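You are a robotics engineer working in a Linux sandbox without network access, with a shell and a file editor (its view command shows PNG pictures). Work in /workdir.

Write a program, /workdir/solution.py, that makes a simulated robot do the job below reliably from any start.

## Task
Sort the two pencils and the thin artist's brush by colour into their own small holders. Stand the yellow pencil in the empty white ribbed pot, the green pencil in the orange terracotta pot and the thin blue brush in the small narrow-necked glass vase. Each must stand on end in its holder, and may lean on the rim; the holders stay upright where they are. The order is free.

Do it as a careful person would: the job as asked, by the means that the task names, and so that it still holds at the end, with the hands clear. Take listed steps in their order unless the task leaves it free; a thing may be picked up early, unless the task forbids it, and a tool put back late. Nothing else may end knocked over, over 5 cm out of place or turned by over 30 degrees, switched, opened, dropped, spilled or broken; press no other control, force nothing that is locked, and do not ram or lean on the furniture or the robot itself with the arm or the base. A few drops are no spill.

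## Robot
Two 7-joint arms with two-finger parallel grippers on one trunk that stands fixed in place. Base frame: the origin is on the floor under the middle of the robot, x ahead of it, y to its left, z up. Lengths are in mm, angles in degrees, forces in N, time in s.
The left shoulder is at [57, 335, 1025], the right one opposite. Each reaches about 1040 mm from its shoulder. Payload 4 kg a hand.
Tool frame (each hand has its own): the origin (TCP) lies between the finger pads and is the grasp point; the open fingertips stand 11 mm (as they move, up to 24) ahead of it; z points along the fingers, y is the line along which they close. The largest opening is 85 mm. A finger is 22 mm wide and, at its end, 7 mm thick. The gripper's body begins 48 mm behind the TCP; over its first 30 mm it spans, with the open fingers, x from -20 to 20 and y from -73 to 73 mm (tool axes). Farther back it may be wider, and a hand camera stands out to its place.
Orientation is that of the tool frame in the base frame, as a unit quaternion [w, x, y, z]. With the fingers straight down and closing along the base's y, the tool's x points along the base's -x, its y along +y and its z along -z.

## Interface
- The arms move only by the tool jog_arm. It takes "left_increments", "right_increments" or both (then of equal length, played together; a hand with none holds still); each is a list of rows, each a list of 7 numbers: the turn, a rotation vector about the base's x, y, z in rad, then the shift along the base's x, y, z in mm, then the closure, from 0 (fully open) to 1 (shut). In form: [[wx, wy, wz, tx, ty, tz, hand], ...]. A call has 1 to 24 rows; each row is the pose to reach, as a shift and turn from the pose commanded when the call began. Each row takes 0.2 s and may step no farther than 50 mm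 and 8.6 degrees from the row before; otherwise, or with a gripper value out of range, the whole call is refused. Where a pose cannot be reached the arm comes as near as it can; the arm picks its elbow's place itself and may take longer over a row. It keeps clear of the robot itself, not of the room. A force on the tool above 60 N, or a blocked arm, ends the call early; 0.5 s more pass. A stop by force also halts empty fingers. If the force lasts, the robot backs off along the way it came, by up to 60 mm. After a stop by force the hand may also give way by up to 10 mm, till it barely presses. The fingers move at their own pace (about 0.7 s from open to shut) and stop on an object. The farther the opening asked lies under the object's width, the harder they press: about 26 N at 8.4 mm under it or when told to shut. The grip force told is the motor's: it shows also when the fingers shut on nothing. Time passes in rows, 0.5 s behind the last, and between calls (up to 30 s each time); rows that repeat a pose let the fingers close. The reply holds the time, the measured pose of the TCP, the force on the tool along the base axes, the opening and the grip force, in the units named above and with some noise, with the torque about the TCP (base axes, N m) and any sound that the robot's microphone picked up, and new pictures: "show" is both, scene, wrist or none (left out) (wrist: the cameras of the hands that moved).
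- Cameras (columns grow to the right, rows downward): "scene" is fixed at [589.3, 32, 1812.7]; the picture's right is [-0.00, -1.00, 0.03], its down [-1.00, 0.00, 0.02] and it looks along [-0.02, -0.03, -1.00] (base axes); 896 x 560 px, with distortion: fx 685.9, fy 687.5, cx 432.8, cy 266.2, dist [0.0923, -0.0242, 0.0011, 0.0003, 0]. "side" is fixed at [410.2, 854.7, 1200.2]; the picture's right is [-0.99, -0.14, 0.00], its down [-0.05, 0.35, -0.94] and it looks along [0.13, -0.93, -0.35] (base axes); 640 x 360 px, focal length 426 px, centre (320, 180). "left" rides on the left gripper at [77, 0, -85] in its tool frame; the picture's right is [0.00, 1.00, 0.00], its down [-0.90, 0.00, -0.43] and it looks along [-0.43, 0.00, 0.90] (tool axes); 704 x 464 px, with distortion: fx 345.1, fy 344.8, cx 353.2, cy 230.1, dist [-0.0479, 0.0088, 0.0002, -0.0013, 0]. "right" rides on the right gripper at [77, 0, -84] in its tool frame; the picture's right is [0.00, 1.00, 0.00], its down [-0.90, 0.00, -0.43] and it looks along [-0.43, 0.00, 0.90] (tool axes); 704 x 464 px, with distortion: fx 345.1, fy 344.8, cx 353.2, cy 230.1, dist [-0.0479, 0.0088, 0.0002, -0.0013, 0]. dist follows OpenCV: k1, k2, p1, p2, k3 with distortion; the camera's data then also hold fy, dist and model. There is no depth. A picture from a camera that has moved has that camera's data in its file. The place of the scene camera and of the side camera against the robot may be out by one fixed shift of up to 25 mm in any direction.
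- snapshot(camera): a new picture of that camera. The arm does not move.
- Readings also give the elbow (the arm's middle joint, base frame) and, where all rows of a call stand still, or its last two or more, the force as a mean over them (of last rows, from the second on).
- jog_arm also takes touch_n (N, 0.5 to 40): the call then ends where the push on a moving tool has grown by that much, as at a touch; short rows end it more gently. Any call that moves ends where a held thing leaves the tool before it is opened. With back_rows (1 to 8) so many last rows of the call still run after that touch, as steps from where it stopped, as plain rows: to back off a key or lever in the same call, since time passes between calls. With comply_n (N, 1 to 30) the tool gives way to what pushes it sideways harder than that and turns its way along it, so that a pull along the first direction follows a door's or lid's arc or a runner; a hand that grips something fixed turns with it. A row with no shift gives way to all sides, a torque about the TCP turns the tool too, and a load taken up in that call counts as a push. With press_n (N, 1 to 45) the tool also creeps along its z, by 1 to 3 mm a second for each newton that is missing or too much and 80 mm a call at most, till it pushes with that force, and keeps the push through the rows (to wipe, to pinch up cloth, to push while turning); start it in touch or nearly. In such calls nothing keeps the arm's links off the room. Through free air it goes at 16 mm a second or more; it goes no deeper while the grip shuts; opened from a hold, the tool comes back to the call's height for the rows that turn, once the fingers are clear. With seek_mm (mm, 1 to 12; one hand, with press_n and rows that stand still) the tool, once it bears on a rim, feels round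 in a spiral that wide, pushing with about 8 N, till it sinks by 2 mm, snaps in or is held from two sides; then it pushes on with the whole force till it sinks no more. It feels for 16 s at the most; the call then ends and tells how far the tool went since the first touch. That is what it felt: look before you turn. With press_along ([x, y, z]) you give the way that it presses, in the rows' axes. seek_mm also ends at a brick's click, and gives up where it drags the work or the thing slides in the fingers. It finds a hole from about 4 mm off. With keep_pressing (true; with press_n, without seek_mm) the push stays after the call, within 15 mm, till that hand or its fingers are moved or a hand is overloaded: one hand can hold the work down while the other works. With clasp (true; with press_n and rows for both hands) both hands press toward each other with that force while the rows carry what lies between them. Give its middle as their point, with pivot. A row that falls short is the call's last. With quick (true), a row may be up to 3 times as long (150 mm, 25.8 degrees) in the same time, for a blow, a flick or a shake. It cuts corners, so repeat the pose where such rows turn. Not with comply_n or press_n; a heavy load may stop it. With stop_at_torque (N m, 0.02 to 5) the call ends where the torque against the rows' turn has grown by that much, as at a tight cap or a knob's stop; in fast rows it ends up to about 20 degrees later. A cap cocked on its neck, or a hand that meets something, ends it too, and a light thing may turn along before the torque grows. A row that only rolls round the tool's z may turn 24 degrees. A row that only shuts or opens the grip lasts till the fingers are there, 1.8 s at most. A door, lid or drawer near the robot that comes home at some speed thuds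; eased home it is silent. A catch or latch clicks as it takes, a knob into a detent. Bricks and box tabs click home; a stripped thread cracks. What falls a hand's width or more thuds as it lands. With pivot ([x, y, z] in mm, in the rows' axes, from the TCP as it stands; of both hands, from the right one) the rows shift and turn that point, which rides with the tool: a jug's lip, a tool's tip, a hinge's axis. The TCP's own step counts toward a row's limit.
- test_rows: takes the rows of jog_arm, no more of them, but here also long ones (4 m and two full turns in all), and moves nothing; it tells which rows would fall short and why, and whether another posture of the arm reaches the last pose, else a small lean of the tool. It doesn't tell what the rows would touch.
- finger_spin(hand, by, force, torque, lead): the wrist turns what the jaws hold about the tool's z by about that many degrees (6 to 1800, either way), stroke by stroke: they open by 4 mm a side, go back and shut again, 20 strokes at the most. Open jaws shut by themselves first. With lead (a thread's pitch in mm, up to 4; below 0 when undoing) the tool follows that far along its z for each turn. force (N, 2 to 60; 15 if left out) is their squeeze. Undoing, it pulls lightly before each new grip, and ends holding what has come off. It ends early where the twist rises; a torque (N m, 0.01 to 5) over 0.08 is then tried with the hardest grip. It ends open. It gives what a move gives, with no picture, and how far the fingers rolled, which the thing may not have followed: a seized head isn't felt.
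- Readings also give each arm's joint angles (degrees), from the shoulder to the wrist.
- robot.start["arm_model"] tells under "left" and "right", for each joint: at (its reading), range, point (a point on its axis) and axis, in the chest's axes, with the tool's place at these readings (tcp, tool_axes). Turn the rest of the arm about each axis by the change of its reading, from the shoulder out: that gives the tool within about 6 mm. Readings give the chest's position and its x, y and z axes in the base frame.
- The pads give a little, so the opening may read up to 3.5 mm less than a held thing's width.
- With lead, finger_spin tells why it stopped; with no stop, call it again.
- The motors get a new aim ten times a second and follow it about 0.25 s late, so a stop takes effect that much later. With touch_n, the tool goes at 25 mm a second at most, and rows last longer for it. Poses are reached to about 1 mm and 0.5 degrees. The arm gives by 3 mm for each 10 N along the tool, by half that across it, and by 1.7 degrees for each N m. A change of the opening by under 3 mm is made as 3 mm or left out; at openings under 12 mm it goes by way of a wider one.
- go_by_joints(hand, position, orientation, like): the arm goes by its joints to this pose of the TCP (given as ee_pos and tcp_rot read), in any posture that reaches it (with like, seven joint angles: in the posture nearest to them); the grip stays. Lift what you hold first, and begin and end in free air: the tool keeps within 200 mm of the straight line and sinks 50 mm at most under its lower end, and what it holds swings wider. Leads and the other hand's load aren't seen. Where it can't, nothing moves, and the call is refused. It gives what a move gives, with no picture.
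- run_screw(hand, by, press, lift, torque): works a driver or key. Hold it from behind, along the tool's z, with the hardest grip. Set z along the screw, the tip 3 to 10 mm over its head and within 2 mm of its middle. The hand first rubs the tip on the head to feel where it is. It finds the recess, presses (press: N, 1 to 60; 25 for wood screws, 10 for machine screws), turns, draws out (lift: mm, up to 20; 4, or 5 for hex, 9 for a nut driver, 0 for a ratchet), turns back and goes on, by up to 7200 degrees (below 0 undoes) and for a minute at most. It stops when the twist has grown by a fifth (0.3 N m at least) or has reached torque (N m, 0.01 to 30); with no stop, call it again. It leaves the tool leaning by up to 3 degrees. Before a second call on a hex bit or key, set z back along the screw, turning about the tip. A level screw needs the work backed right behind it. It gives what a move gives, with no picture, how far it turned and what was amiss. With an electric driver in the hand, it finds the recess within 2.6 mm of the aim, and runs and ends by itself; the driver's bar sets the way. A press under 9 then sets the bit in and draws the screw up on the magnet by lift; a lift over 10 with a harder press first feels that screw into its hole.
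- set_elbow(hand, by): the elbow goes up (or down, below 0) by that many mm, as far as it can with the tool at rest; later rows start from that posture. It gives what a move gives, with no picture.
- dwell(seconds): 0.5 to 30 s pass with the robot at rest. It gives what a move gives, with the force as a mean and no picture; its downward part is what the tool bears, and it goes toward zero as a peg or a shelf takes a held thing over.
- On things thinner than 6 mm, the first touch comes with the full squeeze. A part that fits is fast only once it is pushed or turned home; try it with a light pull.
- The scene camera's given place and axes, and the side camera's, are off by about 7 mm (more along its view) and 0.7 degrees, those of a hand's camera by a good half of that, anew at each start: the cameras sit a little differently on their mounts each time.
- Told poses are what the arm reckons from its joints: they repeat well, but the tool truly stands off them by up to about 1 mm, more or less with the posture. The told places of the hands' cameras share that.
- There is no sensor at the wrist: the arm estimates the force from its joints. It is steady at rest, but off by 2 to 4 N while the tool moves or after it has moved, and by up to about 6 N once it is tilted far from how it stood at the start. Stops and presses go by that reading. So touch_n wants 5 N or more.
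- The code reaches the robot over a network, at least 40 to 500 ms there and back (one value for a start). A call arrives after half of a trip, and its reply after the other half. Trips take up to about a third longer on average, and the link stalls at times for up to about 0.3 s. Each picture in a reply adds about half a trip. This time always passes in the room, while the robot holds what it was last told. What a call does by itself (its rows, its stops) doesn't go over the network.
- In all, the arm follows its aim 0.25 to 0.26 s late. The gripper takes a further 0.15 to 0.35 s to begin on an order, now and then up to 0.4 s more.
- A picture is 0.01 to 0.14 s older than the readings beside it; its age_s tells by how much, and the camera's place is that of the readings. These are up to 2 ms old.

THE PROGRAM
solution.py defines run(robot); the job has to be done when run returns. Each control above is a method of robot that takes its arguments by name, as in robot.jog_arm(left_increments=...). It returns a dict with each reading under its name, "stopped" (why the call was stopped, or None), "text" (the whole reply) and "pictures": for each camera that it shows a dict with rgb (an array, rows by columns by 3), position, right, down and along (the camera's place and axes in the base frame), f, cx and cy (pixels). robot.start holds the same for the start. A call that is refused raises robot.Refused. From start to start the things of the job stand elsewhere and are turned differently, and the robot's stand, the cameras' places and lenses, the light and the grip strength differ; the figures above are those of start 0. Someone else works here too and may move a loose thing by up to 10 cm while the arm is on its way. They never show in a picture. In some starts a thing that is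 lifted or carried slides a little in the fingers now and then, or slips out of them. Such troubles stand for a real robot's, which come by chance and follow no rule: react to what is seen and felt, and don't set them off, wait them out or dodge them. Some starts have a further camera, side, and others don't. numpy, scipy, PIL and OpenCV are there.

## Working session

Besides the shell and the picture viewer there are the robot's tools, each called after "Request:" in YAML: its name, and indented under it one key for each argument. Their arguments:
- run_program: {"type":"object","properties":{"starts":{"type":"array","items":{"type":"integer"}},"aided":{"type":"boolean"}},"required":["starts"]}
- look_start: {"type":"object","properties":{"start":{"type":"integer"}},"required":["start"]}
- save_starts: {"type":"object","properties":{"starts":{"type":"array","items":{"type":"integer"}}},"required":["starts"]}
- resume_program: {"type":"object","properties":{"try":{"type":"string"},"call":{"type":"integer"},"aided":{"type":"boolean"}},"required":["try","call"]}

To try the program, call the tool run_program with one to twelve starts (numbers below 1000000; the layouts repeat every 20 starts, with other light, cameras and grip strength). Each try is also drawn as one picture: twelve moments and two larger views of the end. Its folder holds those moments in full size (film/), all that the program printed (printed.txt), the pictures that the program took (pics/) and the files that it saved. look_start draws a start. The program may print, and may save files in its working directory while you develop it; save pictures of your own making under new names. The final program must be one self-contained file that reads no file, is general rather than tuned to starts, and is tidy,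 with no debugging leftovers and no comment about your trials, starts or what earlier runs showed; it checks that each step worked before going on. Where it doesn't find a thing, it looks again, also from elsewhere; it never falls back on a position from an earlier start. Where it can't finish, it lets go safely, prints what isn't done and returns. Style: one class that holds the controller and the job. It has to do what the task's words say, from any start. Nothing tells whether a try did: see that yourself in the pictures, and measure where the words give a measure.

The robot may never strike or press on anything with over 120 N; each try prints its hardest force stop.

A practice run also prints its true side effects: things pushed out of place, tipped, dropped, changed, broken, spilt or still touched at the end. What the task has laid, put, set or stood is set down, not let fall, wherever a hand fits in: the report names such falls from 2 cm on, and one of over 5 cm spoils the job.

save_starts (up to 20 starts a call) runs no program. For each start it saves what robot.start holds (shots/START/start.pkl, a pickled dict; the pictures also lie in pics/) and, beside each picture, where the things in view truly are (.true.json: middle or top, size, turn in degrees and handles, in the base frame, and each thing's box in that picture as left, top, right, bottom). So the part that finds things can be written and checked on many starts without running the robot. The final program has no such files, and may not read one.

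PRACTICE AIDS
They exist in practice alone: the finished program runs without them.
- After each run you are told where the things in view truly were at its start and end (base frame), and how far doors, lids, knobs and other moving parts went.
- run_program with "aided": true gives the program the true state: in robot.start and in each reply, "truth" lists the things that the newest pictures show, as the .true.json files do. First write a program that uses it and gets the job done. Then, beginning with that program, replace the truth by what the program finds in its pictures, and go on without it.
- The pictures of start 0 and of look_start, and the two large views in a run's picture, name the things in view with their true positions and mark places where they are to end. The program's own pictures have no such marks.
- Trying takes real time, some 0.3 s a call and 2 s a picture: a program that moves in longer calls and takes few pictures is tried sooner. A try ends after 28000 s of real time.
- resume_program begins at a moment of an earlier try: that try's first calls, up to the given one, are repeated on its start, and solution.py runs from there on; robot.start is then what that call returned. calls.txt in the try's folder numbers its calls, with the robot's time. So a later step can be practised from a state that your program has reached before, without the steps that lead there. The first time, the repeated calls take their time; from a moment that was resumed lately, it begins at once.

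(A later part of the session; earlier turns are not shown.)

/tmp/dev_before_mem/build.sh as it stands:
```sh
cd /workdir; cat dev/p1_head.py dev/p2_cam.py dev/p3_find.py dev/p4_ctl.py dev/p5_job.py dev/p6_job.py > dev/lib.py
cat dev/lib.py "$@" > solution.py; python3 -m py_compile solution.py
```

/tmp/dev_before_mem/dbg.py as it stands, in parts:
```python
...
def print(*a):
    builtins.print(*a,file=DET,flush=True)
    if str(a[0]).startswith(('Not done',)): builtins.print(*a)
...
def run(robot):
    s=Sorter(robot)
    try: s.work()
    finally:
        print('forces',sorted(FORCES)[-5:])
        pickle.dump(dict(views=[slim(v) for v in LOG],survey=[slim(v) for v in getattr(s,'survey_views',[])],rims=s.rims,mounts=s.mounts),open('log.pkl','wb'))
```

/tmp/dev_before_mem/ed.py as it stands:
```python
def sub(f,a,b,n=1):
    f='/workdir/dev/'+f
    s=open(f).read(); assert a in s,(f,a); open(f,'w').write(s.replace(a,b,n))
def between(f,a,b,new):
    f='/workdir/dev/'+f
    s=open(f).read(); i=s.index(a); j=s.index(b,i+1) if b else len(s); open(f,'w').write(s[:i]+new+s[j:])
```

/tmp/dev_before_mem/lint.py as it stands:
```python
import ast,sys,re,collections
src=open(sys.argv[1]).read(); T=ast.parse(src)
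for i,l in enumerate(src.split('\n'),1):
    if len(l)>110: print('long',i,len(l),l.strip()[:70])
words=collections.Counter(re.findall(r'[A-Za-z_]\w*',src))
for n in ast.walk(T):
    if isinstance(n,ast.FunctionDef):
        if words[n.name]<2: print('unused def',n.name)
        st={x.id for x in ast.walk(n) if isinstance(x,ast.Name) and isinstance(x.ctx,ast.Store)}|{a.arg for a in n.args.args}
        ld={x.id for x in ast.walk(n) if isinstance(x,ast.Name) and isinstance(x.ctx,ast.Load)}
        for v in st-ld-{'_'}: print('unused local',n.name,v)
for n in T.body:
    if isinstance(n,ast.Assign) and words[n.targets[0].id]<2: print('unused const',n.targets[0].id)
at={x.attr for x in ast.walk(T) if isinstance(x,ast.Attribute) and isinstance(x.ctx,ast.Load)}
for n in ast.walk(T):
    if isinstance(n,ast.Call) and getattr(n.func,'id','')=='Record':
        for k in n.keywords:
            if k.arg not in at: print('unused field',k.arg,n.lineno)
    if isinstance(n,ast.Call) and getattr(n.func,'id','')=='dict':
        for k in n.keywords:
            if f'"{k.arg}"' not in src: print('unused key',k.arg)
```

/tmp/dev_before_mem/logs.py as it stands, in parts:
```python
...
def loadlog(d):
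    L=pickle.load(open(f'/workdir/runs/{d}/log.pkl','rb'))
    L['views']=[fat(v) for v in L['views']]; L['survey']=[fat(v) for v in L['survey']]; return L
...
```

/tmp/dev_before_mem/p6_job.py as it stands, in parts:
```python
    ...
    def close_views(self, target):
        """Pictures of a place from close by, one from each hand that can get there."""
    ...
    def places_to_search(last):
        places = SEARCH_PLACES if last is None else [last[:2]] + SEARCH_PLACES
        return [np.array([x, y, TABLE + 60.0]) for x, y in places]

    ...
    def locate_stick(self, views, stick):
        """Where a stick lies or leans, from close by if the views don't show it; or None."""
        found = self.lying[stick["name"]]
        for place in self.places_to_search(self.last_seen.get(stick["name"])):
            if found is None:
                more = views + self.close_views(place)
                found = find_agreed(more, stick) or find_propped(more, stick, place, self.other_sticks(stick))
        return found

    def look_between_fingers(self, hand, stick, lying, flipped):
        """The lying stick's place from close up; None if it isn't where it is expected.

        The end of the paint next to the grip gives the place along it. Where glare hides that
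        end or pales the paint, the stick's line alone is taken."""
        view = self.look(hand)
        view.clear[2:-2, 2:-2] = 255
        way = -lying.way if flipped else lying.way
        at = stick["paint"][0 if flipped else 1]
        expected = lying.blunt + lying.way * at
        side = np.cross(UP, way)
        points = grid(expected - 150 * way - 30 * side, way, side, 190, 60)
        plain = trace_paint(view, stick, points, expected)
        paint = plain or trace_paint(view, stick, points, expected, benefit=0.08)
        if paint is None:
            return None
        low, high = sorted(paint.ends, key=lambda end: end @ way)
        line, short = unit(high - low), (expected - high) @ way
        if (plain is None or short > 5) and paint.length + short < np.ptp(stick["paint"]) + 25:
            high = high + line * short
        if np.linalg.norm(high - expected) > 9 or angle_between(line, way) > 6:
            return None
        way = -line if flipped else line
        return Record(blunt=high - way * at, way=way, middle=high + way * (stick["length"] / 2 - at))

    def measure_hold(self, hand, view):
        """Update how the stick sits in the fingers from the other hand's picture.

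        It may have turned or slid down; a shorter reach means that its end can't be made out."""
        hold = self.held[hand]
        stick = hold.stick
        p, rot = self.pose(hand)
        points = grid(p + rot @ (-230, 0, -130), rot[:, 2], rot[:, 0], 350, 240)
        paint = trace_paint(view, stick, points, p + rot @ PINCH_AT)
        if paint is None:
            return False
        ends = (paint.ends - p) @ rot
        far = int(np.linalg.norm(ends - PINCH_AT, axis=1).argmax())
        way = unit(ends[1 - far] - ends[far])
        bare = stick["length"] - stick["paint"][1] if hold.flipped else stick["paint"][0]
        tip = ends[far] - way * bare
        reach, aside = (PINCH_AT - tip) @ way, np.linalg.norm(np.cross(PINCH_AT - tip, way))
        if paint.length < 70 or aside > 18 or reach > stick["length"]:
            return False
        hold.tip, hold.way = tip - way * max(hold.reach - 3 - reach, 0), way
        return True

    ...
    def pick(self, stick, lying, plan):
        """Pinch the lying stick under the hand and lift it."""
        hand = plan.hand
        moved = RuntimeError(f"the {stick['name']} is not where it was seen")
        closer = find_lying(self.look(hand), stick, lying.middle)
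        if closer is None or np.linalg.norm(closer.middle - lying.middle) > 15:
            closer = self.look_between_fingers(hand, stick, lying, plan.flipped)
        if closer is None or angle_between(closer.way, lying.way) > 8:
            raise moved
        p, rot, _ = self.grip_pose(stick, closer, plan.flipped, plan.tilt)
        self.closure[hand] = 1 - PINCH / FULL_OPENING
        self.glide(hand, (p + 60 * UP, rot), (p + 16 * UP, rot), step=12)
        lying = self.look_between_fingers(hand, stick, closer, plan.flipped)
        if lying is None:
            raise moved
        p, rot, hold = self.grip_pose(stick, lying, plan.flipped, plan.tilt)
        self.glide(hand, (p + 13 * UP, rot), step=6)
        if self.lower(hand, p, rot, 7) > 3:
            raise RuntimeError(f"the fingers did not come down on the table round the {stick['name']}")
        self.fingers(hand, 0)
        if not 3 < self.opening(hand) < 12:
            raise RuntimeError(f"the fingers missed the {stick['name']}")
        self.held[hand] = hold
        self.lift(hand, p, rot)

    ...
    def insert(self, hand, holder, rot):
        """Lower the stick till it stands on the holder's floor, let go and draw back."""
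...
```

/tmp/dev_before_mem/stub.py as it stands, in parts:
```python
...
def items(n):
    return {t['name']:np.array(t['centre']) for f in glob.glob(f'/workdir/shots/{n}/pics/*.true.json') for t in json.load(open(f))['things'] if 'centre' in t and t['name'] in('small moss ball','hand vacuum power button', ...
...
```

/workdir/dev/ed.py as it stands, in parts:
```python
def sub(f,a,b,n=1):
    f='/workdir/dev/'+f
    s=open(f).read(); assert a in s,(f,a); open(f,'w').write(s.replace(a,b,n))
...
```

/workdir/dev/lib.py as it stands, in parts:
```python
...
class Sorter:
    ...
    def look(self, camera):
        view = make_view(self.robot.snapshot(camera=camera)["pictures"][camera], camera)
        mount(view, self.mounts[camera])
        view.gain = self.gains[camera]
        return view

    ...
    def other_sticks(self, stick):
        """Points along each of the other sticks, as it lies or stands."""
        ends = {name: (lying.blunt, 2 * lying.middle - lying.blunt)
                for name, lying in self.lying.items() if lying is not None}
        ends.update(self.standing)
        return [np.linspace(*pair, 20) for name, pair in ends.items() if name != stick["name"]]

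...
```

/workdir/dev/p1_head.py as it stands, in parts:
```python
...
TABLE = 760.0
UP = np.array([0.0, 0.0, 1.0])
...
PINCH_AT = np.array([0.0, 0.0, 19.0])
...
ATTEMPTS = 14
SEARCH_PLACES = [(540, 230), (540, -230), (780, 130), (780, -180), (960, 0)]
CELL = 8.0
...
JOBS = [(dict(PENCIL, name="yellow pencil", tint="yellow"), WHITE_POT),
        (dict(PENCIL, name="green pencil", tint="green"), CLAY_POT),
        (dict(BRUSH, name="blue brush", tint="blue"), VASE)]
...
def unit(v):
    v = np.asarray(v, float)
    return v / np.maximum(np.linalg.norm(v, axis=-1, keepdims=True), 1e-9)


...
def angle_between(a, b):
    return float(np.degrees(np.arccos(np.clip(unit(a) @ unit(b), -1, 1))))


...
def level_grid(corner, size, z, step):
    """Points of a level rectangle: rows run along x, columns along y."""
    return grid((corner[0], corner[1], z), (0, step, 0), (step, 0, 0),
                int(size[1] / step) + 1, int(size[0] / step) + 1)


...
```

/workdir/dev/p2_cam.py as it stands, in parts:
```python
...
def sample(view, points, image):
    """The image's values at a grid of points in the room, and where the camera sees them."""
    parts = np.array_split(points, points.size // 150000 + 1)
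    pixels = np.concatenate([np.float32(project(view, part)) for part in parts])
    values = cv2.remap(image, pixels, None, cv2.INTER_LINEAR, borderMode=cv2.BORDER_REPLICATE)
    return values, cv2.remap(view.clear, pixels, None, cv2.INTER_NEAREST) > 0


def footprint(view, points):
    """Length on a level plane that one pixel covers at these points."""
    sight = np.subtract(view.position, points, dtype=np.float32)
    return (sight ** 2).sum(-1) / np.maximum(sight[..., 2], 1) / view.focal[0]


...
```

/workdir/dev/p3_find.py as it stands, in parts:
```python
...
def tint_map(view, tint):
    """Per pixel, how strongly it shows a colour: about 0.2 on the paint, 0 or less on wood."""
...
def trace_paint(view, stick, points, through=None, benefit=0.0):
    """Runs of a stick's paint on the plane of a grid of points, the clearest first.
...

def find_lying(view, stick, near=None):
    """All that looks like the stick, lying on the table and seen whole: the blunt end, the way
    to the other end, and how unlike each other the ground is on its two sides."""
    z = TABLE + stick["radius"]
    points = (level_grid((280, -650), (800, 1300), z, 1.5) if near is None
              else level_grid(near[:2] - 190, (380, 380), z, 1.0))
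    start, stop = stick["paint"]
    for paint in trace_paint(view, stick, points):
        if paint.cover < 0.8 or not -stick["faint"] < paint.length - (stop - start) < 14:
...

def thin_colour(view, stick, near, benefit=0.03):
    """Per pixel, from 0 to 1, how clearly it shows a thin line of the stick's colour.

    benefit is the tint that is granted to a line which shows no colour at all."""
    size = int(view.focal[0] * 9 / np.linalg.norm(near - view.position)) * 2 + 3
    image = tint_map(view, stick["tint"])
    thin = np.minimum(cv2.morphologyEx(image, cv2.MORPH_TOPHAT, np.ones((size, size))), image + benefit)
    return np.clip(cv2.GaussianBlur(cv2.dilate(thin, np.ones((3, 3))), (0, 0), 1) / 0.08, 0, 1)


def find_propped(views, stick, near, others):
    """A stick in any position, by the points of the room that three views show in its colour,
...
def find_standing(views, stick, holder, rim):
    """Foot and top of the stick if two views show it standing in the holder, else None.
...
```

```bash
cd /workdir && cat > dev/e6.py <<'E'
import sys; sys.path.insert(0,'/workdir/dev')
from ed import *
between('p3_find.py','def find_lying','def thin_colour','''def is_lookalike(view, stick, paint):
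    """Tell whether a run of paint lacks the bare table on both sides, as a book's edge does, or
    is the green pencil, whose edges blend with the wood into yellow."""
    side = np.cross(UP, unit(paint.ends[1] - paint.ends[0]))
    strip = np.linspace(*paint.ends, 30) + np.array([-10, 10, -3, -1.5, 0, 1.5, 3])[:, None, None] * side
    wood = np.median(sample(view, strip[:2], tint_map(view, "wood"))[0], axis=1).min()
    green = np.median(sample(view, strip[2:], tint_map(view, "green"))[0].max(0))
    return wood < 0.062 or (stick["tint"] == "yellow" and green > 0.005)


def find_lying(view, stick, near=None):
    """All that looks like the stick, lying on the table and seen whole: for each, the blunt end
    and the way to the other end."""
    z = TABLE + stick["radius"]
    points = (level_grid((280, -650), (800, 1300), z, 1.5) if near is None
              else level_grid(near[:2] - 190, (380, 380), z, 1.0))
    start, stop = stick["paint"]
    found = []
    for paint in trace_paint(view, stick, points):
        whole = paint.cover >= 0.8 and -stick["faint"] < paint.length - (stop - start) < 14
        if not whole or (near is None and is_lookalike(view, stick, paint)):
            continue
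        way = unit(paint.ends[1] - paint.ends[0])
        if stick["reversible"]:
            beyond = np.arange(3, 21)[:, None] * way
            cool = sample(view, np.array([paint.ends[0] - beyond, paint.ends[1] + beyond]),
                          tint_map(view, "blue"))[0].mean(1)
            way *= 1 if cool[0] > cool[1] else -1  # The ferrule is cooler in colour than the point.
            blunt = paint.ends.mean(0) - way * (start + stop) / 2
        else:
            third = len(paint.masses) // 3
            forwards = paint.masses[:third].mean() < paint.masses[-third:].mean()
            way *= 1 if forwards else -1
            blunt = paint.ends[int(forwards)] - way * stop
        middle = blunt + way * stick["length"] / 2
        if all(np.linalg.norm(middle - other.middle) > 25 for other in found):
            found.append(Record(blunt=blunt, way=way, middle=middle, flat=True, blur=footprint(view, middle)))
    return found


def find_agreed(views, stick):
    """A lying stick on which two views agree, as the sharpest of them shows it; or None."""
    found = [lying for view in views for lying in find_lying(view, stick)]
    agreed = [a for a, b in itertools.permutations(found, 2)
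              if np.linalg.norm(a.middle - b.middle) < 10 and angle_between(a.way, b.way) < 5]
    return min(agreed, default=None, key=lambda lying: lying.blur)


''')
between('p6_job.py','''        closer = find_lying(self.look(hand)''','''        if closer is None or angle''','''        near = [closer for closer in find_lying(self.look(hand), stick, lying.middle)
                if np.linalg.norm(closer.middle - lying.middle) < 15]
        closer = near[0] if near else self.look_between_fingers(hand, stick, lying, plan.flipped)
''')
sub('p6_job.py','''        plain = trace_paint(view, stick, points, expected)
        paint = plain or trace_paint(view, stick, points, expected, benefit=0.08)
''','''        plain = next(trace_paint(view, stick, points, expected), None)
        paint = plain or next(trace_paint(view, stick, points, expected, benefit=0.08), None)
''')
sub('p6_job.py','''        paint = trace_paint(view, stick, points, p + rot @ PINCH_AT)
''','''        paint = next(trace_paint(view, stick, points, p + rot @ PINCH_AT), None)
''')
between('p6_job.py','''        found = self.lying[stick["name"]]
''','''    def look_between_fingers''','''        found, searched = self.lying[stick["name"]], []
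        for place in self.places_to_search(self.last_seen.get(stick["name"])):
            if found is None:
                close = self.close_views(place)
                searched += close
                found = (find_agreed(views + searched, stick)
                         or find_propped(views + close, stick, place, self.other_sticks(stick)))
        return found

''')
sub('p1_head.py','SEARCH_PLACES = [(540, 230), (540, -230), (780, 130), (780, -180), (960, 0)]','SEARCH_PLACES = [(500, 0), (520, 260), (520, -260), (780, 130), (780, -180), (960, 0)]')
E
python3 dev/e6.py && sh dev/build.sh dev/dbg.py dev/trace.py && cat > dev/st14.py <<'E'
import sys,glob,pickle,os,collections; sys.path.insert(0,'/workdir/dev')
from logs import *
from multiprocessing import Pool
def one(d):
    V=loadlog(os.path.basename(d))['views']; nm=os.path.basename(d); out=[]
    O=[i for i,v in enumerate(V) if v.tag=='overview' and v.camera=='scene']
    if not O: return []
    for o in (O[0],O[min(1,len(O)-1)],O[-1]):
        views=V[o-2:o+1]; got={}
        for s,h in JOBS:
            F=[find_lying(v,s) for v in views]; fl=sum(F,[])
            ag=[a for a,b in itertools.permutations(fl,2) if np.linalg.norm(a.middle-b.middle)<10 and angle_between(a.way,b.way)<5]
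            a=min(ag,default=None,key=lambda l:l.blur); got[s['tint']]=a
            stray=[f.middle[:2].round().tolist() for f in fl if a is None or np.linalg.norm(f.middle-a.middle)>25]
            st=h['name'] in V[o].rims and find_standing(views,s,h,V[o].rims[h['name']]) is not None
            out.append((nm,o,'first' if o==O[0] else 'last' if o==O[-1] else 'mid',s['tint'],len(ag),bool(st),stray))
        if got['yellow'] and got['green'] and np.linalg.norm(got['yellow'].middle-got['green'].middle)<20: print('SAME',nm,o)
    return out
if __name__=='__main__':
    D=[d for p in sys.argv[1:] for d in sorted(glob.glob('/workdir/runs/'+p)) if os.path.exists(d+'/log.pkl')]
    R=sum(Pool(2).map(one,D),[])
    for k,n in sorted(collections.Counter((r[2],r[3],r[4],r[5]) for r in R).items()): print(k,n)
    for r in R:
        if r[6] or (r[4] and r[5]) or (r[2]=='first' and not r[4]): print(r)
E
time python3 dev/st14.py '01[6-9]*' '02*' '03*'
```

```text
('first', 'blue', 2, False) 8
('first', 'blue', 4, False) 3
('first', 'blue', 6, False) 54
('first', 'green', 2, False) 15
('first', 'green', 4, False) 1
('first', 'green', 6, False) 49
('first', 'yellow', 0, False) 1
('first', 'yellow', 2, False) 38
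('first', 'yellow', 4, False) 1
('first', 'yellow', 6, False) 25
('last', 'blue', 0, False) 1
('last', 'blue', 0, True) 59
('last', 'blue', 2, False) 1
('last', 'blue', 6, False) 1
('last', 'green', 0, False) 4
('last', 'green', 0, True) 57
('last', 'green', 2, False) 1
('last', 'yellow', 0, True) 62
('mid', 'blue', 2, False) 9
('mid', 'blue', 4, False) 3
('mid', 'blue', 6, False) 50
('mid', 'green', 2, False) 15
('mid', 'green', 6, False) 47
('mid', 'yellow', 0, False) 2
('mid', 'yellow', 0, True) 43
('mid', 'yellow', 2, False) 5
('mid', 'yellow', 6, False) 12
('016_start10', 64, 'last', 'yellow', 0, True, [[820.0, -101.0]])
('016_start10', 64, 'last', 'green', 0, True, [[905.0, 120.0]])
('016_start10', 64, 'last', 'blue', 0, True, [[482.0, -174.0]])
('016_start12', 77, 'last', 'blue', 0, True, [[512.0, -379.0]])
('016_start13', 92, 'last', 'blue', 0, True, [[630.0, -297.0]])
('016_start14', 59, 'last', 'blue', 0, True, [[538.0, -118.0]])
('016_start8', 59, 'last', 'yellow', 0, True, [[733.0, -241.0]])
('016_start9', 67, 'last', 'yellow', 0, True, [[864.0, 38.0]])
('016_start9', 67, 'last', 'green', 0, True, [[947.0, 282.0]])
('017_start11', 22, 'mid', 'yellow', 0, False, [[465.0, 189.0]])
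('017_start15', 185, 'last', 'yellow', 0, True, [[952.0, -191.0]])
('017_start16', 60, 'last', 'blue', 0, True, [[555.0, -113.0]])
('017_start17', 23, 'mid', 'yellow', 0, False, [[496.0, 114.0], [478.0, 119.0]])
('017_start17', 105, 'last', 'blue', 0, True, [[440.0, -22.0]])
('017_start18', 67, 'last', 'yellow', 0, True, [[743.0, -358.0]])
('017_start18', 67, 'last', 'blue', 0, True, [[600.0, -116.0]])
('017_start19', 68, 'last', 'green', 0, True, [[799.0, -113.0]])
('017_start19', 68, 'last', 'blue', 0, True, [[533.0, -128.0]])
('018_start17', 45, 'last', 'blue', 0, True, [[440.0, -22.0]])
('018_start24', 46, 'last', 'yellow', 0, True, [[879.0, -50.0]])
('018_start24', 46, 'last', 'blue', 0, True, [[434.0, -444.0]])
('018_start26', 46, 'last', 'yellow', 0, True, [[373.0, -518.0]])
('018_start29', 52, 'last', 'yellow', 0, True, [[880.0, 309.0]])
('022_start24', 23, 'mid', 'yellow', 0, True, [[871.0, -43.0]])
('022_start24', 40, 'last', 'yellow', 0, True, [[829.0, -235.0]])
('022_start24', 40, 'last', 'green', 0, True, [[894.0, -15.0]])
('022_start24', 40, 'last', 'blue', 0, True, [[433.0, -442.0]])
('022_start26', 52, 'last', 'yellow', 0, True, [[891.0, 43.0]])
('022_start42', 45, 'last', 'blue', 0, True, [[716.0, -172.0]])
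('023_start100', 39, 'last', 'green', 0, True, [[993.0, 58.0]])
('023_start101', 46, 'last', 'yellow', 0, True, [[949.0, 65.0]])
('023_start103', 45, 'last', 'green', 0, True, [[977.0, -99.0]])
('023_start104', 40, 'last', 'yellow', 0, True, [[866.0, -223.0]])
('023_start104', 40, 'last', 'green', 0, True, [[918.0, -287.0]])
('023_start105', 46, 'last', 'blue', 0, True, [[654.0, -364.0]])
('023_start108', 58, 'last', 'yellow', 0, True, [[778.0, -242.0]])
('023_start108', 58, 'last', 'green', 0, False, [[832.0, -17.0]])
('027_start112', 48, 'last', 'blue', 0, True, [[569.0, -256.0]])
('027_start116', 48, 'last', 'blue', 0, True, [[554.0, -115.0]])
('027_start118', 49, 'last', 'blue', 0, True, [[599.0, -113.0]])
('027_start119', 55, 'last', 'blue', 0, True, [[535.0, -125.0]])
('027_start122', 60, 'last', 'blue', 0, True, [[715.0, -172.0]])
('027_start128', 47, 'last', 'green', 0, True, [[829.0, -16.0]])
('027_start129', 152, 'last', 'blue', 0, False, [[844.0, 112.0]])
('028_start111', 31, 'mid', 'yellow', 0, True, [[931.0, 103.0]])
('028_start111', 92, 'last', 'yellow', 0, True, [[939.0, 99.0]])
('028_start111', 92, 'last', 'blue', 0, True, [[508.0, -215.0], [468.0, -333.0]])
('028_start113', 53, 'last', 'blue', 0, True, [[631.0, -298.0]])
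('028_start114', 43, 'last', 'blue', 0, True, [[541.0, -115.0]])
('028_start115', 44, 'last', 'green', 0, True, [[975.0, -214.0]])
('028_start117', 43, 'last', 'blue', 0, True, [[440.0, -24.0]])
('028_start142', 43, 'last', 'blue', 0, True, [[716.0, -166.0]])
('028_start149', 19, 'first', 'yellow', 0, False, [[574.0, 161.0]])
('028_start149', 47, 'last', 'yellow', 0, True, [[883.0, 61.0]])
('028_start149', 47, 'last', 'green', 0, True, [[979.0, 322.0]])
('030_start203', 74, 'last', 'yellow', 0, True, [[1035.0, 55.0]])
('030_start203', 74, 'last', 'green', 0, True, [[993.0, 226.0]])
('030_start203', 74, 'last', 'blue', 0, True, [[690.0, -296.0]])
('031_start203', 48, 'last', 'yellow', 0, True, [[1033.0, 51.0]])
('031_start203', 48, 'last', 'blue', 0, True, [[692.0, -295.0]])
('031_start312', 43, 'last', 'blue', 0, True, [[570.0, -257.0]])
('031_start313', 44, 'last', 'yellow', 0, True, [[759.0, -25.0]])
('031_start313', 44, 'last', 'blue', 0, True, [[629.0, -303.0]])
('031_start314', 52, 'last', 'blue', 0, True, [[538.0, -118.0]])
('031_start316', 43, 'last', 'blue', 0, True, [[558.0, -109.0]])
('031_start317', 76, 'last', 'blue', 0, True, [[441.0, -24.0]])
('031_start318', 43, 'last', 'blue', 0, True, [[601.0, -118.0]])
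('031_start319', 43, 'last', 'green', 0, True, [[801.0, -117.0]])
('031_start319', 43, 'last', 'blue', 0, True, [[537.0, -130.0]])
real	3m5.767s
user	5m58.305s
sys	0m1.770s
```

```bash
cd /workdir && sed -i "s/        print('forces',sorted(FORCES)\[-5:\])/        import resource; print('peak MB',resource.getrusage(0).ru_maxrss\/\/1024,'cpu',round(time.process_time())); print('forces',sorted(FORCES)[-5:])/" dev/dbg.py && sh dev/build.sh dev/dbg.py dev/trace.py && grep -c "peak MB" solution.py && python3 dev/lint.py dev/lib.py; (nohup sh -c 'while true; do free -m | sed -n 2p; sleep 3; done' > /tmp/free.log 2>&1 &)
```

```text
1
unused def __init__
```

Request:
run_program:
  starts: [302,315,317,400,401,404,405,406,407,409,411,414]

```text
start 302: the program ran to its end; ended at 311 s after 146 calls; force stops 0; side effects: none; picture: runs/032_start302/film.png
truly, at the start (base frame, mm): pencil middle [641.0, 99.0, 764.0], turned -119.0 degrees; ribbed pot middle [846.0, 71.0, 807.0], turned -91.0 degrees; pencil middle [486.0, -14.0, 764.0], turned 112.0 degrees; spare pot top [680.0, -94.0, 767.0], turned -57.0 degrees; art brush middle [538.0, -224.0, 765.0], turned 95.0 degrees; bud vase top [635.0, -254.0, 772.0], turned 108.0 degrees; bud vase middle [635.0, -254.0, 835.0], turned 108.0 degrees; small moss ball middle [745.0, 285.0, 850.0], turned -90.0 degrees; moss crumb middle [714.0, 203.0, 763.0], turned -22.0 degrees; moss crumb middle [732.0, 153.0, 764.0], turned -59.0 degrees; terracotta pot middle [680.0, -94.0, 809.0], turned -57.0 degrees; moss crumb middle [740.0, 215.0, 764.0], turned 2.0 degrees; grey pot middle [745.0, 285.0, 791.0], turned -90.0 degrees
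truly, at the end (base frame, mm): pencil middle [860.0, 28.0, 851.0], turned -66.0 degrees; ribbed pot middle [846.0, 71.0, 807.0], turned -91.0 degrees; pencil middle [725.0, -76.0, 852.0], turned 23.0 degrees; spare pot top [680.0, -94.0, 767.0], turned -57.0 degrees; art brush middle [635.0, -256.0, 885.0], turned 16.0 degrees; bud vase top [635.0, -254.0, 772.0], turned 108.0 degrees; hand vacuum power button middle [766.0, 483.0, 912.0], slid to -0.0 (shut 0.0, open 2.0)
truly, parts that move: hand vacuum power button slides from 0 (shut) to 2 (open) mm: -0 at the start, -0 to -0 on the way, -0 at the end; right table drawer slides from 0 (shut) to 290 (open) mm: 0 at the start, 0 to 0 on the way, 0 at the end; left table drawer slides from 0 (shut) to 290 (open) mm: 0 at the start, 0 to 0 on the way, 0 at the end; ink pad lid turns from 0 (shut) to 172 (open) degrees: 172 at the start, 172 to 172 on the way, 172 at the end; specimen scale tare button slides from 0 (shut) to 2 (open) mm: -0 at the start, -0 to -0 on the way, -0 at the end

start 315: the program ran to its end; ended at 339 s after 137 calls; force stops 0; side effects: none; picture: runs/032_start315/film.png
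truly, at the start (base frame, mm): pencil middle [513.0, 162.0, 764.0], turned 12.0 degrees; ribbed pot middle [845.0, 75.0, 807.0], turned 17.0 degrees; pencil middle [493.0, 20.0, 764.0], turned 152.0 degrees; spare pot top [789.0, -75.0, 767.0], turned 93.0 degrees; art brush middle [655.0, -128.0, 765.0], turned -121.0 degrees; bud vase top [656.0, -394.0, 772.0], turned 79.0 degrees; small moss ball middle [745.0, 285.0, 850.0], turned -90.0 degrees; bud vase middle [656.0, -394.0, 835.0], turned 79.0 degrees; moss crumb middle [714.0, 203.0, 763.0], turned -22.0 degrees; moss crumb middle [732.0, 153.0, 764.0], turned -59.0 degrees
truly, at the end (base frame, mm): pencil middle [886.0, 56.0, 852.0], turned -25.0 degrees; ribbed pot middle [845.0, 75.0, 807.0], turned 17.0 degrees; pencil middle [821.0, -40.0, 852.0], turned 47.0 degrees; spare pot top [789.0, -75.0, 767.0], turned 93.0 degrees; art brush middle [655.0, -395.0, 885.0], turned 46.0 degrees; bud vase top [656.0, -394.0, 772.0], turned 79.0 degrees; hand vacuum power button middle [766.0, 483.0, 912.0], slid to -0.0 (shut 0.0, open 2.0)
truly, parts that move: hand vacuum power button slides from 0 (shut) to 2 (open) mm: -0 at the start, -0 to -0 on the way, -0 at the end; ink pad lid turns from 0 (shut) to 172 (open) degrees: 172 at the start, 172 to 172 on the way, 172 at the end; Ferns book cover turns from 0 (shut) to 178 (open) degrees: -0 at the start, -0 to -0 on the way, -0 at the end; left table drawer slides from 0 (shut) to 290 (open) mm: 0 at the start, 0 to 0 on the way, 0 at the end; specimen scale tare button slides from 0 (shut) to 2 (open) mm: -0 at the start, -0 to -0 on the way, -0 at the end

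start 317: the program ran to its end; ended at 321 s after 135 calls; force stops 0; side effects: none; picture: runs/032_start317/film.png
truly, at the start (base frame, mm): pencil middle [393.0, 116.0, 764.0], turned -5.0 degrees; ribbed pot middle [709.0, 50.0, 807.0], turned 90.0 degrees; pencil middle [450.0, -3.0, 764.0], turned 155.0 degrees; spare pot top [847.0, -38.0, 767.0], turned -94.0 degrees; art brush middle [492.0, -216.0, 765.0], turned -95.0 degrees; bud vase top [428.0, -145.0, 772.0], turned -84.0 degrees; bud vase middle [428.0, -145.0, 835.0], turned -84.0 degrees; rubber stamp middle [625.0, -370.0, 799.0], turned -90.0 degrees; small moss ball middle [645.0, 285.0, 850.0], turned -90.0 degrees; moss crumb middle [614.0, 203.0, 763.0], turned -22.0 degrees; moss crumb middle [632.0, 153.0, 764.0], turned -59.0 degrees; ink pad middle [715.0, -295.0, 766.0], turned -81.0 degrees; moss crumb middle [640.0, 215.0, 764.0], turned 2.0 degrees; grey pot middle [645.0, 285.0, 791.0], turned -90.0 degrees; moss crumb middle [670.0, 194.0, 764.0], turned -75.0 degrees; moss crumb middle [692.0, 229.0, 764.0], turned 8.0 degrees
truly, at the end (base frame, mm): pencil middle [748.0, 29.0, 851.0], turned -18.0 degrees; ribbed pot middle [709.0, 50.0, 807.0], turned 90.0 degrees; pencil middle [859.0, -18.0, 832.0], turned 72.0 degrees; spare pot top [847.0, -38.0, 767.0], turned -94.0 degrees; art brush middle [428.0, -145.0, 885.0], turned 116.0 degrees; bud vase top [428.0, -145.0, 772.0], turned -84.0 degrees; hand vacuum power button middle [666.0, 483.0, 912.0], slid to -0.0 (shut 0.0, open 2.0); hand vacuum middle [660.0, 563.0, 836.0], turned -86.0 degrees; small moss ball middle [645.0, 285.0, 850.0], turned -90.0 degrees
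truly, parts that move: hand vacuum power button slides from 0 (shut) to 2 (open) mm: -0 at the start, -0 to -0 on the way, -0 at the end; ink pad lid turns from 0 (shut) to 172 (open) degrees: 172 at the start, 172 to 172 on the way, 172 at the end; specimen scale tare button slides from 0 (shut) to 2 (open) mm: -0 at the start, -0 to -0 on the way, -0 at the end; fossils drawer slides from 0 (shut) to 150 (open) mm: 0 at the start, 0 to 0 on the way, 0 at the end; shells drawer slides from 0 (shut) to 150 (open) mm: 0 at the start, 0 to 0 on the way, 0 at the end; desk lamp switch slides from 0 (shut) to 2 (open) mm: -0 at the start, -0 to -0 on the way, -0 at the end; labels drawer slides from 0 (shut) to 150 (open) mm: 0 at the start, 0 to 0 on the way, 0 at the end

start 400: the program ran to its end; ended at 366 s after 156 calls; force stops 0; side effects: none; picture: runs/032_start400/film.png
truly, at the start (base frame, mm): pencil middle [583.0, 273.0, 764.0], turned 102.0 degrees; ribbed pot middle [775.0, 104.0, 807.0], turned -91.0 degrees; pencil middle [584.0, 39.0, 764.0], turned -55.0 degrees; spare pot top [789.0, -54.0, 767.0], turned 173.0 degrees; art brush middle [580.0, -80.0, 765.0], turned 0.0 degrees; bud vase top [457.0, -224.0, 772.0], turned -62.0 degrees; bud vase middle [457.0, -224.0, 835.0], turned -62.0 degrees
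truly, at the end (base frame, mm): pencil middle [816.0, 85.0, 851.0], turned -28.0 degrees; ribbed pot middle [775.0, 104.0, 807.0], turned -91.0 degrees; pencil middle [829.0, -81.0, 852.0], turned -30.0 degrees; spare pot top [789.0, -54.0, 767.0], turned 173.0 degrees; art brush middle [456.0, -225.0, 885.0], turned 123.0 degrees; bud vase top [457.0, -224.0, 772.0], turned -62.0 degrees; hand vacuum power button middle [766.0, 533.0, 912.0], slid to -0.0 (shut 0.0, open 2.0)
truly, parts that move: left table drawer slides from 0 (shut) to 290 (open) mm: 0 at the start, 0 to 0 on the way, 0 at the end; hand vacuum power button slides from 0 (shut) to 2 (open) mm: -0 at the start, -0 to -0 on the way, -0 at the end; right table drawer slides from 0 (shut) to 290 (open) mm: 0 at the start, 0 to 0 on the way, 0 at the end; ink pad lid turns from 0 (shut) to 172 (open) degrees: 172 at the start, 172 to 172 on the way, 172 at the end; specimen scale tare button slides from 0 (shut) to 2 (open) mm: -0 at the start, -0 to -0 on the way, -0 at the end; fossils drawer slides from 0 (shut) to 150 (open) mm: 0 at the start, 0 to 0 on the way, 0 at the end

start 401: the program ran to its end; ended at 378 s after 175 calls; force stops 0; side effects: none; picture: runs/032_start401/film.png
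truly, at the start (base frame, mm): pencil middle [580.0, 167.0, 764.0], turned 161.0 degrees; ribbed pot middle [795.0, 122.0, 807.0], turned -18.0 degrees; pencil middle [459.0, 49.0, 764.0], turned 55.0 degrees; spare pot top [707.0, -51.0, 767.0], turned -100.0 degrees; art brush middle [510.0, -186.0, 765.0], turned -56.0 degrees; bud vase top [656.0, -224.0, 772.0], turned 85.0 degrees; small moss ball middle [695.0, 335.0, 850.0], turned -90.0 degrees; bud vase middle [656.0, -224.0, 835.0], turned 85.0 degrees; moss crumb middle [664.0, 253.0, 763.0], turned -22.0 degrees; moss crumb middle [682.0, 203.0, 764.0], turned -59.0 degrees
truly, at the end (base frame, mm): pencil middle [802.0, 167.0, 852.0], turned 80.0 degrees; ribbed pot middle [795.0, 122.0, 807.0], turned -18.0 degrees; pencil middle [751.0, -34.0, 852.0], turned 18.0 degrees; spare pot top [707.0, -51.0, 767.0], turned -100.0 degrees; art brush middle [655.0, -224.0, 885.0], turned -79.0 degrees; bud vase top [656.0, -224.0, 772.0], turned 85.0 degrees; hand vacuum power button middle [716.0, 533.0, 912.0], slid to -0.0 (shut 0.0, open 2.0)
truly, parts that move: hand vacuum power button slides from 0 (shut) to 2 (open) mm: -0 at the start, -0 to -0 on the way, -0 at the end; specimen scale tare button slides from 0 (shut) to 2 (open) mm: -0 at the start, -0 to -0 on the way, -0 at the end; ink pad lid turns from 0 (shut) to 172 (open) degrees: 172 at the start, 172 to 172 on the way, 172 at the end

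start 404: the program ran to its end; ended at 291 s after 135 calls; force stops 0; side effects: none; picture: runs/032_start404/film.png
truly, at the start (base frame, mm): pencil middle [441.0, 178.0, 764.0], turned 44.0 degrees; ribbed pot middle [730.0, 48.0, 807.0], turned 88.0 degrees; pencil middle [490.0, 19.0, 764.0], turned 153.0 degrees; spare pot top [730.0, -100.0, 767.0], turned -90.0 degrees; art brush middle [492.0, -176.0, 765.0], turned 126.0 degrees; bud vase top [455.0, -372.0, 772.0], turned 47.0 degrees; bud vase middle [455.0, -372.0, 835.0], turned 47.0 degrees; small moss ball middle [695.0, 285.0, 850.0], turned -90.0 degrees; rubber stamp middle [675.0, -370.0, 799.0], turned -90.0 degrees; moss crumb middle [664.0, 203.0, 763.0], turned -22.0 degrees; moss crumb middle [682.0, 153.0, 764.0], turned -59.0 degrees; moss crumb middle [690.0, 215.0, 764.0], turned 2.0 degrees; grey pot middle [695.0, 285.0, 791.0], turned -90.0 degrees; moss crumb middle [720.0, 194.0, 764.0], turned -75.0 degrees; terracotta pot middle [730.0, -100.0, 809.0], turned -90.0 degrees; right table drawer middle [584.0, -400.0, 670.0], slid to 0.0 (shut 0.0, open 290.0)
truly, at the end (base frame, mm): pencil middle [771.0, 29.0, 852.0], turned -22.0 degrees; ribbed pot middle [730.0, 48.0, 807.0], turned 88.0 degrees; pencil middle [777.0, -89.0, 851.0], turned 17.0 degrees; spare pot top [730.0, -100.0, 767.0], turned -90.0 degrees; art brush middle [455.0, -372.0, 885.0], turned 77.0 degrees; bud vase top [455.0, -372.0, 772.0], turned 47.0 degrees; bud vase middle [455.0, -372.0, 835.0], turned 47.0 degrees; hand vacuum power button middle [716.0, 483.0, 912.0], slid to -0.0 (shut 0.0, open 2.0)
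truly, parts that move: right table drawer slides from 0 (shut) to 290 (open) mm: 0 at the start, 0 to 0 on the way, 0 at the end; hand vacuum power button slides from 0 (shut) to 2 (open) mm: -0 at the start, -0 to -0 on the way, -0 at the end; left table drawer slides from 0 (shut) to 290 (open) mm: 0 at the start, 0 to 0 on the way, 0 at the end; specimen scale tare button slides from 0 (shut) to 2 (open) mm: -0 at the start, -0 to -0 on the way, -0 at the end; ink pad lid turns from 0 (shut) to 172 (open) degrees: 172 at the start, 172 to 172 on the way, 172 at the end

start 405: the program ran to its end; ended at 312 s after 137 calls; force stops 0; side effects: none; picture: runs/032_start405/film.png
truly, at the start (base frame, mm): pencil middle [550.0, 318.0, 764.0], turned 123.0 degrees; ribbed pot middle [797.0, 159.0, 807.0], turned -29.0 degrees; pencil middle [431.0, 125.0, 764.0], turned -79.0 degrees; spare pot top [734.0, -13.0, 767.0], turned -9.0 degrees; art brush middle [378.0, -20.0, 765.0], turned 92.0 degrees; bud vase top [579.0, -124.0, 772.0], turned 117.0 degrees; bud vase middle [579.0, -124.0, 835.0], turned 117.0 degrees; rubber stamp middle [675.0, -270.0, 799.0], turned -90.0 degrees; terracotta pot middle [734.0, -13.0, 809.0], turned -9.0 degrees
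truly, at the end (base frame, mm): pencil middle [788.0, 185.0, 832.0], turned 77.0 degrees; ribbed pot middle [797.0, 159.0, 807.0], turned -29.0 degrees; pencil middle [773.0, 13.0, 852.0], turned 34.0 degrees; spare pot top [734.0, -13.0, 767.0], turned -9.0 degrees; art brush middle [579.0, -123.0, 885.0], turned -5.0 degrees; bud vase top [579.0, -124.0, 772.0], turned 117.0 degrees; hand vacuum power button middle [716.0, 583.0, 912.0], slid to -0.0 (shut 0.0, open 2.0); small moss ball middle [695.0, 385.0, 850.0], turned -90.0 degrees
truly, parts that move: hand vacuum power button slides from 0 (shut) to 2 (open) mm: -0 at the start, -0 to -0 on the way, -0 at the end; specimen scale tare button slides from 0 (shut) to 2 (open) mm: -0 at the start, -0 to -0 on the way, -0 at the end; ink pad lid turns from 0 (shut) to 172 (open) degrees: 172 at the start, 172 to 172 on the way, 172 at the end; fossils drawer slides from 0 (shut) to 150 (open) mm: 0 at the start, 0 to 0 on the way, 0 at the end

start 406: the program ran to its end; ended at 333 s after 153 calls; force stops 0; side effects: none; picture: runs/032_start406/film.png
truly, at the start (base frame, mm): pencil middle [565.0, 241.0, 764.0], turned 178.0 degrees; ribbed pot middle [747.0, 105.0, 807.0], turned 59.0 degrees; pencil middle [418.0, 99.0, 764.0], turned -114.0 degrees; spare pot top [730.0, -50.0, 767.0], turned -90.0 degrees; art brush middle [475.0, -79.0, 765.0], turned 15.0 degrees; bud vase top [521.0, -345.0, 772.0], turned -68.0 degrees; bud vase middle [521.0, -345.0, 835.0], turned -68.0 degrees; terracotta pot middle [730.0, -50.0, 809.0], turned -90.0 degrees; small moss ball middle [695.0, 335.0, 850.0], turned -90.0 degrees; rubber stamp middle [675.0, -320.0, 799.0],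 turned -90.0 degrees
truly, at the end (base frame, mm): pencil middle [769.0, 145.0, 851.0], turned 60.0 degrees; ribbed pot middle [747.0, 105.0, 807.0], turned 59.0 degrees; pencil middle [739.0, -97.0, 852.0], turned -73.0 degrees; spare pot top [730.0, -50.0, 767.0], turned -90.0 degrees; art brush middle [520.0, -345.0, 885.0], turned -72.0 degrees; bud vase top [521.0, -345.0, 772.0], turned -68.0 degrees; hand vacuum power button middle [716.0, 533.0, 912.0], slid to -0.0 (shut 0.0, open 2.0); bud vase middle [521.0, -345.0, 835.0], turned -68.0 degrees
truly, parts that move: hand vacuum power button slides from 0 (shut) to 2 (open) mm: -0 at the start, -0 to -0 on the way, -0 at the end; ink pad lid turns from 0 (shut) to 172 (open) degrees: 172 at the start, 172 to 172 on the way, 172 at the end; specimen scale tare button slides from 0 (shut) to 2 (open) mm: -0 at the start, -0 to -0 on the way, -0 at the end

start 407: the program ran to its end; ended at 412 s after 175 calls; force stops 0; side effects: none; picture: runs/032_start407/film.png
truly, at the start (base frame, mm): pencil middle [563.0, 165.0, 764.0], turned -43.0 degrees; ribbed pot middle [810.0, 130.0, 807.0], turned -90.0 degrees; pencil middle [495.0, 54.0, 764.0], turned -6.0 degrees; spare pot top [709.0, -70.0, 767.0], turned 110.0 degrees; art brush middle [493.0, -70.0, 765.0], turned -35.0 degrees; bud vase top [409.0, -259.0, 772.0], turned -2.0 degrees; bud vase middle [409.0, -259.0, 835.0], turned -2.0 degrees; small moss ball middle [695.0, 335.0, 850.0], turned -90.0 degrees; moss crumb middle [682.0, 203.0, 764.0], turned -59.0 degrees; moss crumb middle [664.0, 253.0, 763.0], turned -22.0 degrees; moss crumb middle [690.0, 265.0, 764.0], turned 2.0 degrees; rubber stamp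 middle [675.0, -320.0, 799.0], turned -90.0 degrees; grey pot middle [695.0, 335.0, 791.0], turned -90.0 degrees; moss crumb middle [720.0, 244.0, 764.0], turned -75.0 degrees; terracotta pot middle [709.0, -70.0, 809.0], turned 110.0 degrees
truly, at the end (base frame, mm): pencil middle [855.0, 121.0, 851.0], turned 13.0 degrees; ribbed pot middle [810.0, 130.0, 807.0], turned -90.0 degrees; pencil middle [754.0, -55.0, 852.0], turned 22.0 degrees; spare pot top [709.0, -70.0, 767.0], turned 110.0 degrees; art brush middle [410.0, -258.0, 885.0], turned 160.0 degrees; bud vase top [409.0, -259.0, 772.0], turned -2.0 degrees; hand vacuum power button middle [716.0, 533.0, 912.0], slid to -0.0 (shut 0.0, open 2.0); bud vase middle [409.0, -259.0, 835.0], turned -2.0 degrees
truly, parts that move: hand vacuum power button slides from 0 (shut) to 2 (open) mm: -0 at the start, -0 to -0 on the way, -0 at the end; specimen scale tare button slides from 0 (shut) to 2 (open) mm: -0 at the start, -0 to -0 on the way, -0 at the end; ink pad lid turns from 0 (shut) to 172 (open) degrees: 172 at the start, 172 to 172 on the way, 172 at the end; fossils drawer slides from 0 (shut) to 150 (open) mm: 0 at the start, 0 to 0 on the way, 0 at the end

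start 409: the program ran to its end; ended at 487 s after 231 calls; force stops 0; side effects: none; picture: runs/032_start409/film.png
truly, at the start (base frame, mm): pencil middle [575.0, 160.0, 764.0], turned 116.0 degrees; ribbed pot middle [965.0, -18.0, 807.0], turned 8.0 degrees; pencil middle [547.0, -18.0, 764.0], turned -180.0 degrees; spare pot top [778.0, 137.0, 767.0], turned -111.0 degrees; art brush middle [541.0, -200.0, 765.0], turned 110.0 degrees; bud vase top [688.0, -15.0, 772.0], turned 74.0 degrees; small moss ball middle [695.0, 335.0, 850.0], turned -90.0 degrees; moss crumb middle [664.0, 253.0, 763.0], turned -22.0 degrees; moss crumb middle [682.0, 203.0, 764.0], turned -59.0 degrees; moss crumb middle [690.0, 265.0, 764.0], turned 2.0 degrees; rubber stamp middle [675.0, -320.0, 799.0], turned -90.0 degrees; grey pot middle [695.0, 335.0, 791.0], turned -90.0 degrees; bud vase middle [688.0, -15.0, 835.0], turned 74.0 degrees; moss crumb middle [720.0, 244.0, 764.0], turned -75.0 degrees
truly, at the end (base frame, mm): pencil middle [952.0, 26.0, 851.0], turned 102.0 degrees; ribbed pot middle [965.0, -18.0, 807.0], turned 8.0 degrees; pencil middle [822.0, 119.0, 852.0], turned -22.0 degrees; spare pot top [778.0, 137.0, 767.0], turned -111.0 degrees; art brush middle [688.0, -17.0, 885.0], turned 95.0 degrees; bud vase top [688.0, -15.0, 772.0], turned 74.0 degrees; hand vacuum power button middle [716.0, 533.0, 912.0], slid to -0.0 (shut 0.0, open 2.0)
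truly, parts that move: hand vacuum power button slides from 0 (shut) to 2 (open) mm: -0 at the start, -0 to -0 on the way, -0 at the end; specimen scale tare button slides from 0 (shut) to 2 (open) mm: -0 at the start, -0 to -0 on the way, -0 at the end; fossils drawer slides from 0 (shut) to 150 (open) mm: 0 at the start, 0 to 0 on the way, 0 at the end; labels drawer slides from 0 (shut) to 150 (open) mm: 0 at the start, 0 to 0 on the way, 0 at the end; desk lamp switch slides from 0 (shut) to 2 (open) mm: -0 at the start, -0 to -0 on the way, -0 at the end; ink pad lid turns from 0 (shut) to 172 (open) degrees: 172 at the start, 172 to 172 on the way, 172 at the end; shells drawer slides from 0 (shut) to 150 (open) mm: 0 at the start, 0 to 0 on the way, 0 at the end

start 411: the program ran to its end; ended at 292 s after 135 calls; force stops 0; side effects: none; picture: runs/032_start411/film.png
truly, at the start (base frame, mm): pencil middle [547.0, 199.0, 764.0], turned 169.0 degrees; ribbed pot middle [785.0, 151.0, 807.0], turned 81.0 degrees; pencil middle [506.0, 33.0, 764.0], turned 119.0 degrees; spare pot top [723.0, -18.0, 767.0], turned -178.0 degrees; art brush middle [547.0, -118.0, 765.0], turned -7.0 degrees; bud vase top [484.0, -275.0, 772.0], turned 152.0 degrees; bud vase middle [484.0, -275.0, 835.0], turned 152.0 degrees; small moss ball middle [695.0, 335.0, 850.0], turned -90.0 degrees; moss crumb middle [664.0, 253.0, 763.0], turned -22.0 degrees; moss crumb middle [682.0, 203.0, 764.0], turned -59.0 degrees; rubber stamp middle [675.0, -320.0, 799.0], turned -90.0 degrees
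truly, at the end (base frame, mm): pencil middle [809.0, 190.0, 851.0], turned 68.0 degrees; ribbed pot middle [785.0, 151.0, 807.0], turned 81.0 degrees; pencil middle [767.0, -1.0, 852.0], turned 30.0 degrees; spare pot top [723.0, -18.0, 767.0], turned -178.0 degrees; art brush middle [484.0, -276.0, 885.0], turned 103.0 degrees; bud vase top [484.0, -275.0, 772.0], turned 152.0 degrees; hand vacuum power button middle [716.0, 533.0, 912.0], slid to -0.0 (shut 0.0, open 2.0); bud vase middle [484.0, -275.0, 835.0], turned 152.0 degrees
truly, parts that move: hand vacuum power button slides from 0 (shut) to 2 (open) mm: -0 at the start, -0 to -0 on the way, -0 at the end; specimen scale tare button slides from 0 (shut) to 2 (open) mm: -0 at the start, -0 to -0 on the way, -0 at the end; ink pad lid turns from 0 (shut) to 172 (open) degrees: 172 at the start, 172 to 172 on the way, 172 at the end

start 414: the program ran to its end; ended at 349 s after 132 calls; force stops 0; side effects: none; picture: runs/032_start414/film.png
truly, at the start (base frame, mm): pencil middle [563.0, 99.0, 764.0], turned 115.0 degrees; ribbed pot middle [790.0, 61.0, 807.0], turned -17.0 degrees; pencil middle [463.0, -5.0, 764.0], turned 62.0 degrees; spare pot top [948.0, -33.0, 767.0], turned -88.0 degrees; art brush middle [608.0, -130.0, 765.0], turned 83.0 degrees; bud vase top [503.0, -208.0, 772.0], turned 68.0 degrees; bud vase middle [503.0, -208.0, 835.0], turned 68.0 degrees; rubber stamp middle [725.0, -370.0, 799.0], turned -90.0 degrees; small moss ball middle [745.0, 285.0, 850.0], turned -90.0 degrees
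truly, at the end (base frame, mm): pencil middle [830.0, 40.0, 851.0], turned -20.0 degrees; ribbed pot middle [790.0, 60.0, 807.0], turned -17.0 degrees; pencil middle [988.0, -60.0, 851.0], turned -32.0 degrees; spare pot top [948.0, -33.0, 767.0], turned -88.0 degrees; art brush middle [503.0, -208.0, 885.0], turned 84.0 degrees; bud vase top [503.0, -208.0, 772.0], turned 68.0 degrees; hand vacuum power button middle [766.0, 483.0, 912.0], slid to -0.0 (shut 0.0, open 2.0)
truly, parts that move: hand vacuum power button slides from 0 (shut) to 2 (open) mm: -0 at the start, -0 to -0 on the way, -0 at the end; ink pad lid turns from 0 (shut) to 172 (open) degrees: 172 at the start, 172 to 172 on the way, 172 at the end; fossils drawer slides from 0 (shut) to 150 (open) mm: 0 at the start, 0 to 0 on the way, 0 at the end; labels drawer slides from 0 (shut) to 150 (open) mm: 0 at the start, 0 to 0 on the way, 0 at the end; shells drawer slides from 0 (shut) to 150 (open) mm: 0 at the start, 0 to 0 on the way, 0 at the end; desk lamp switch slides from 0 (shut) to 2 (open) mm: -0 at the start, -0 to -0 on the way, -0 at the end; specimen scale tare button slides from 0 (shut) to 2 (open) mm: -0 at the start, -0 to -0 on the way, -0 at the end
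```

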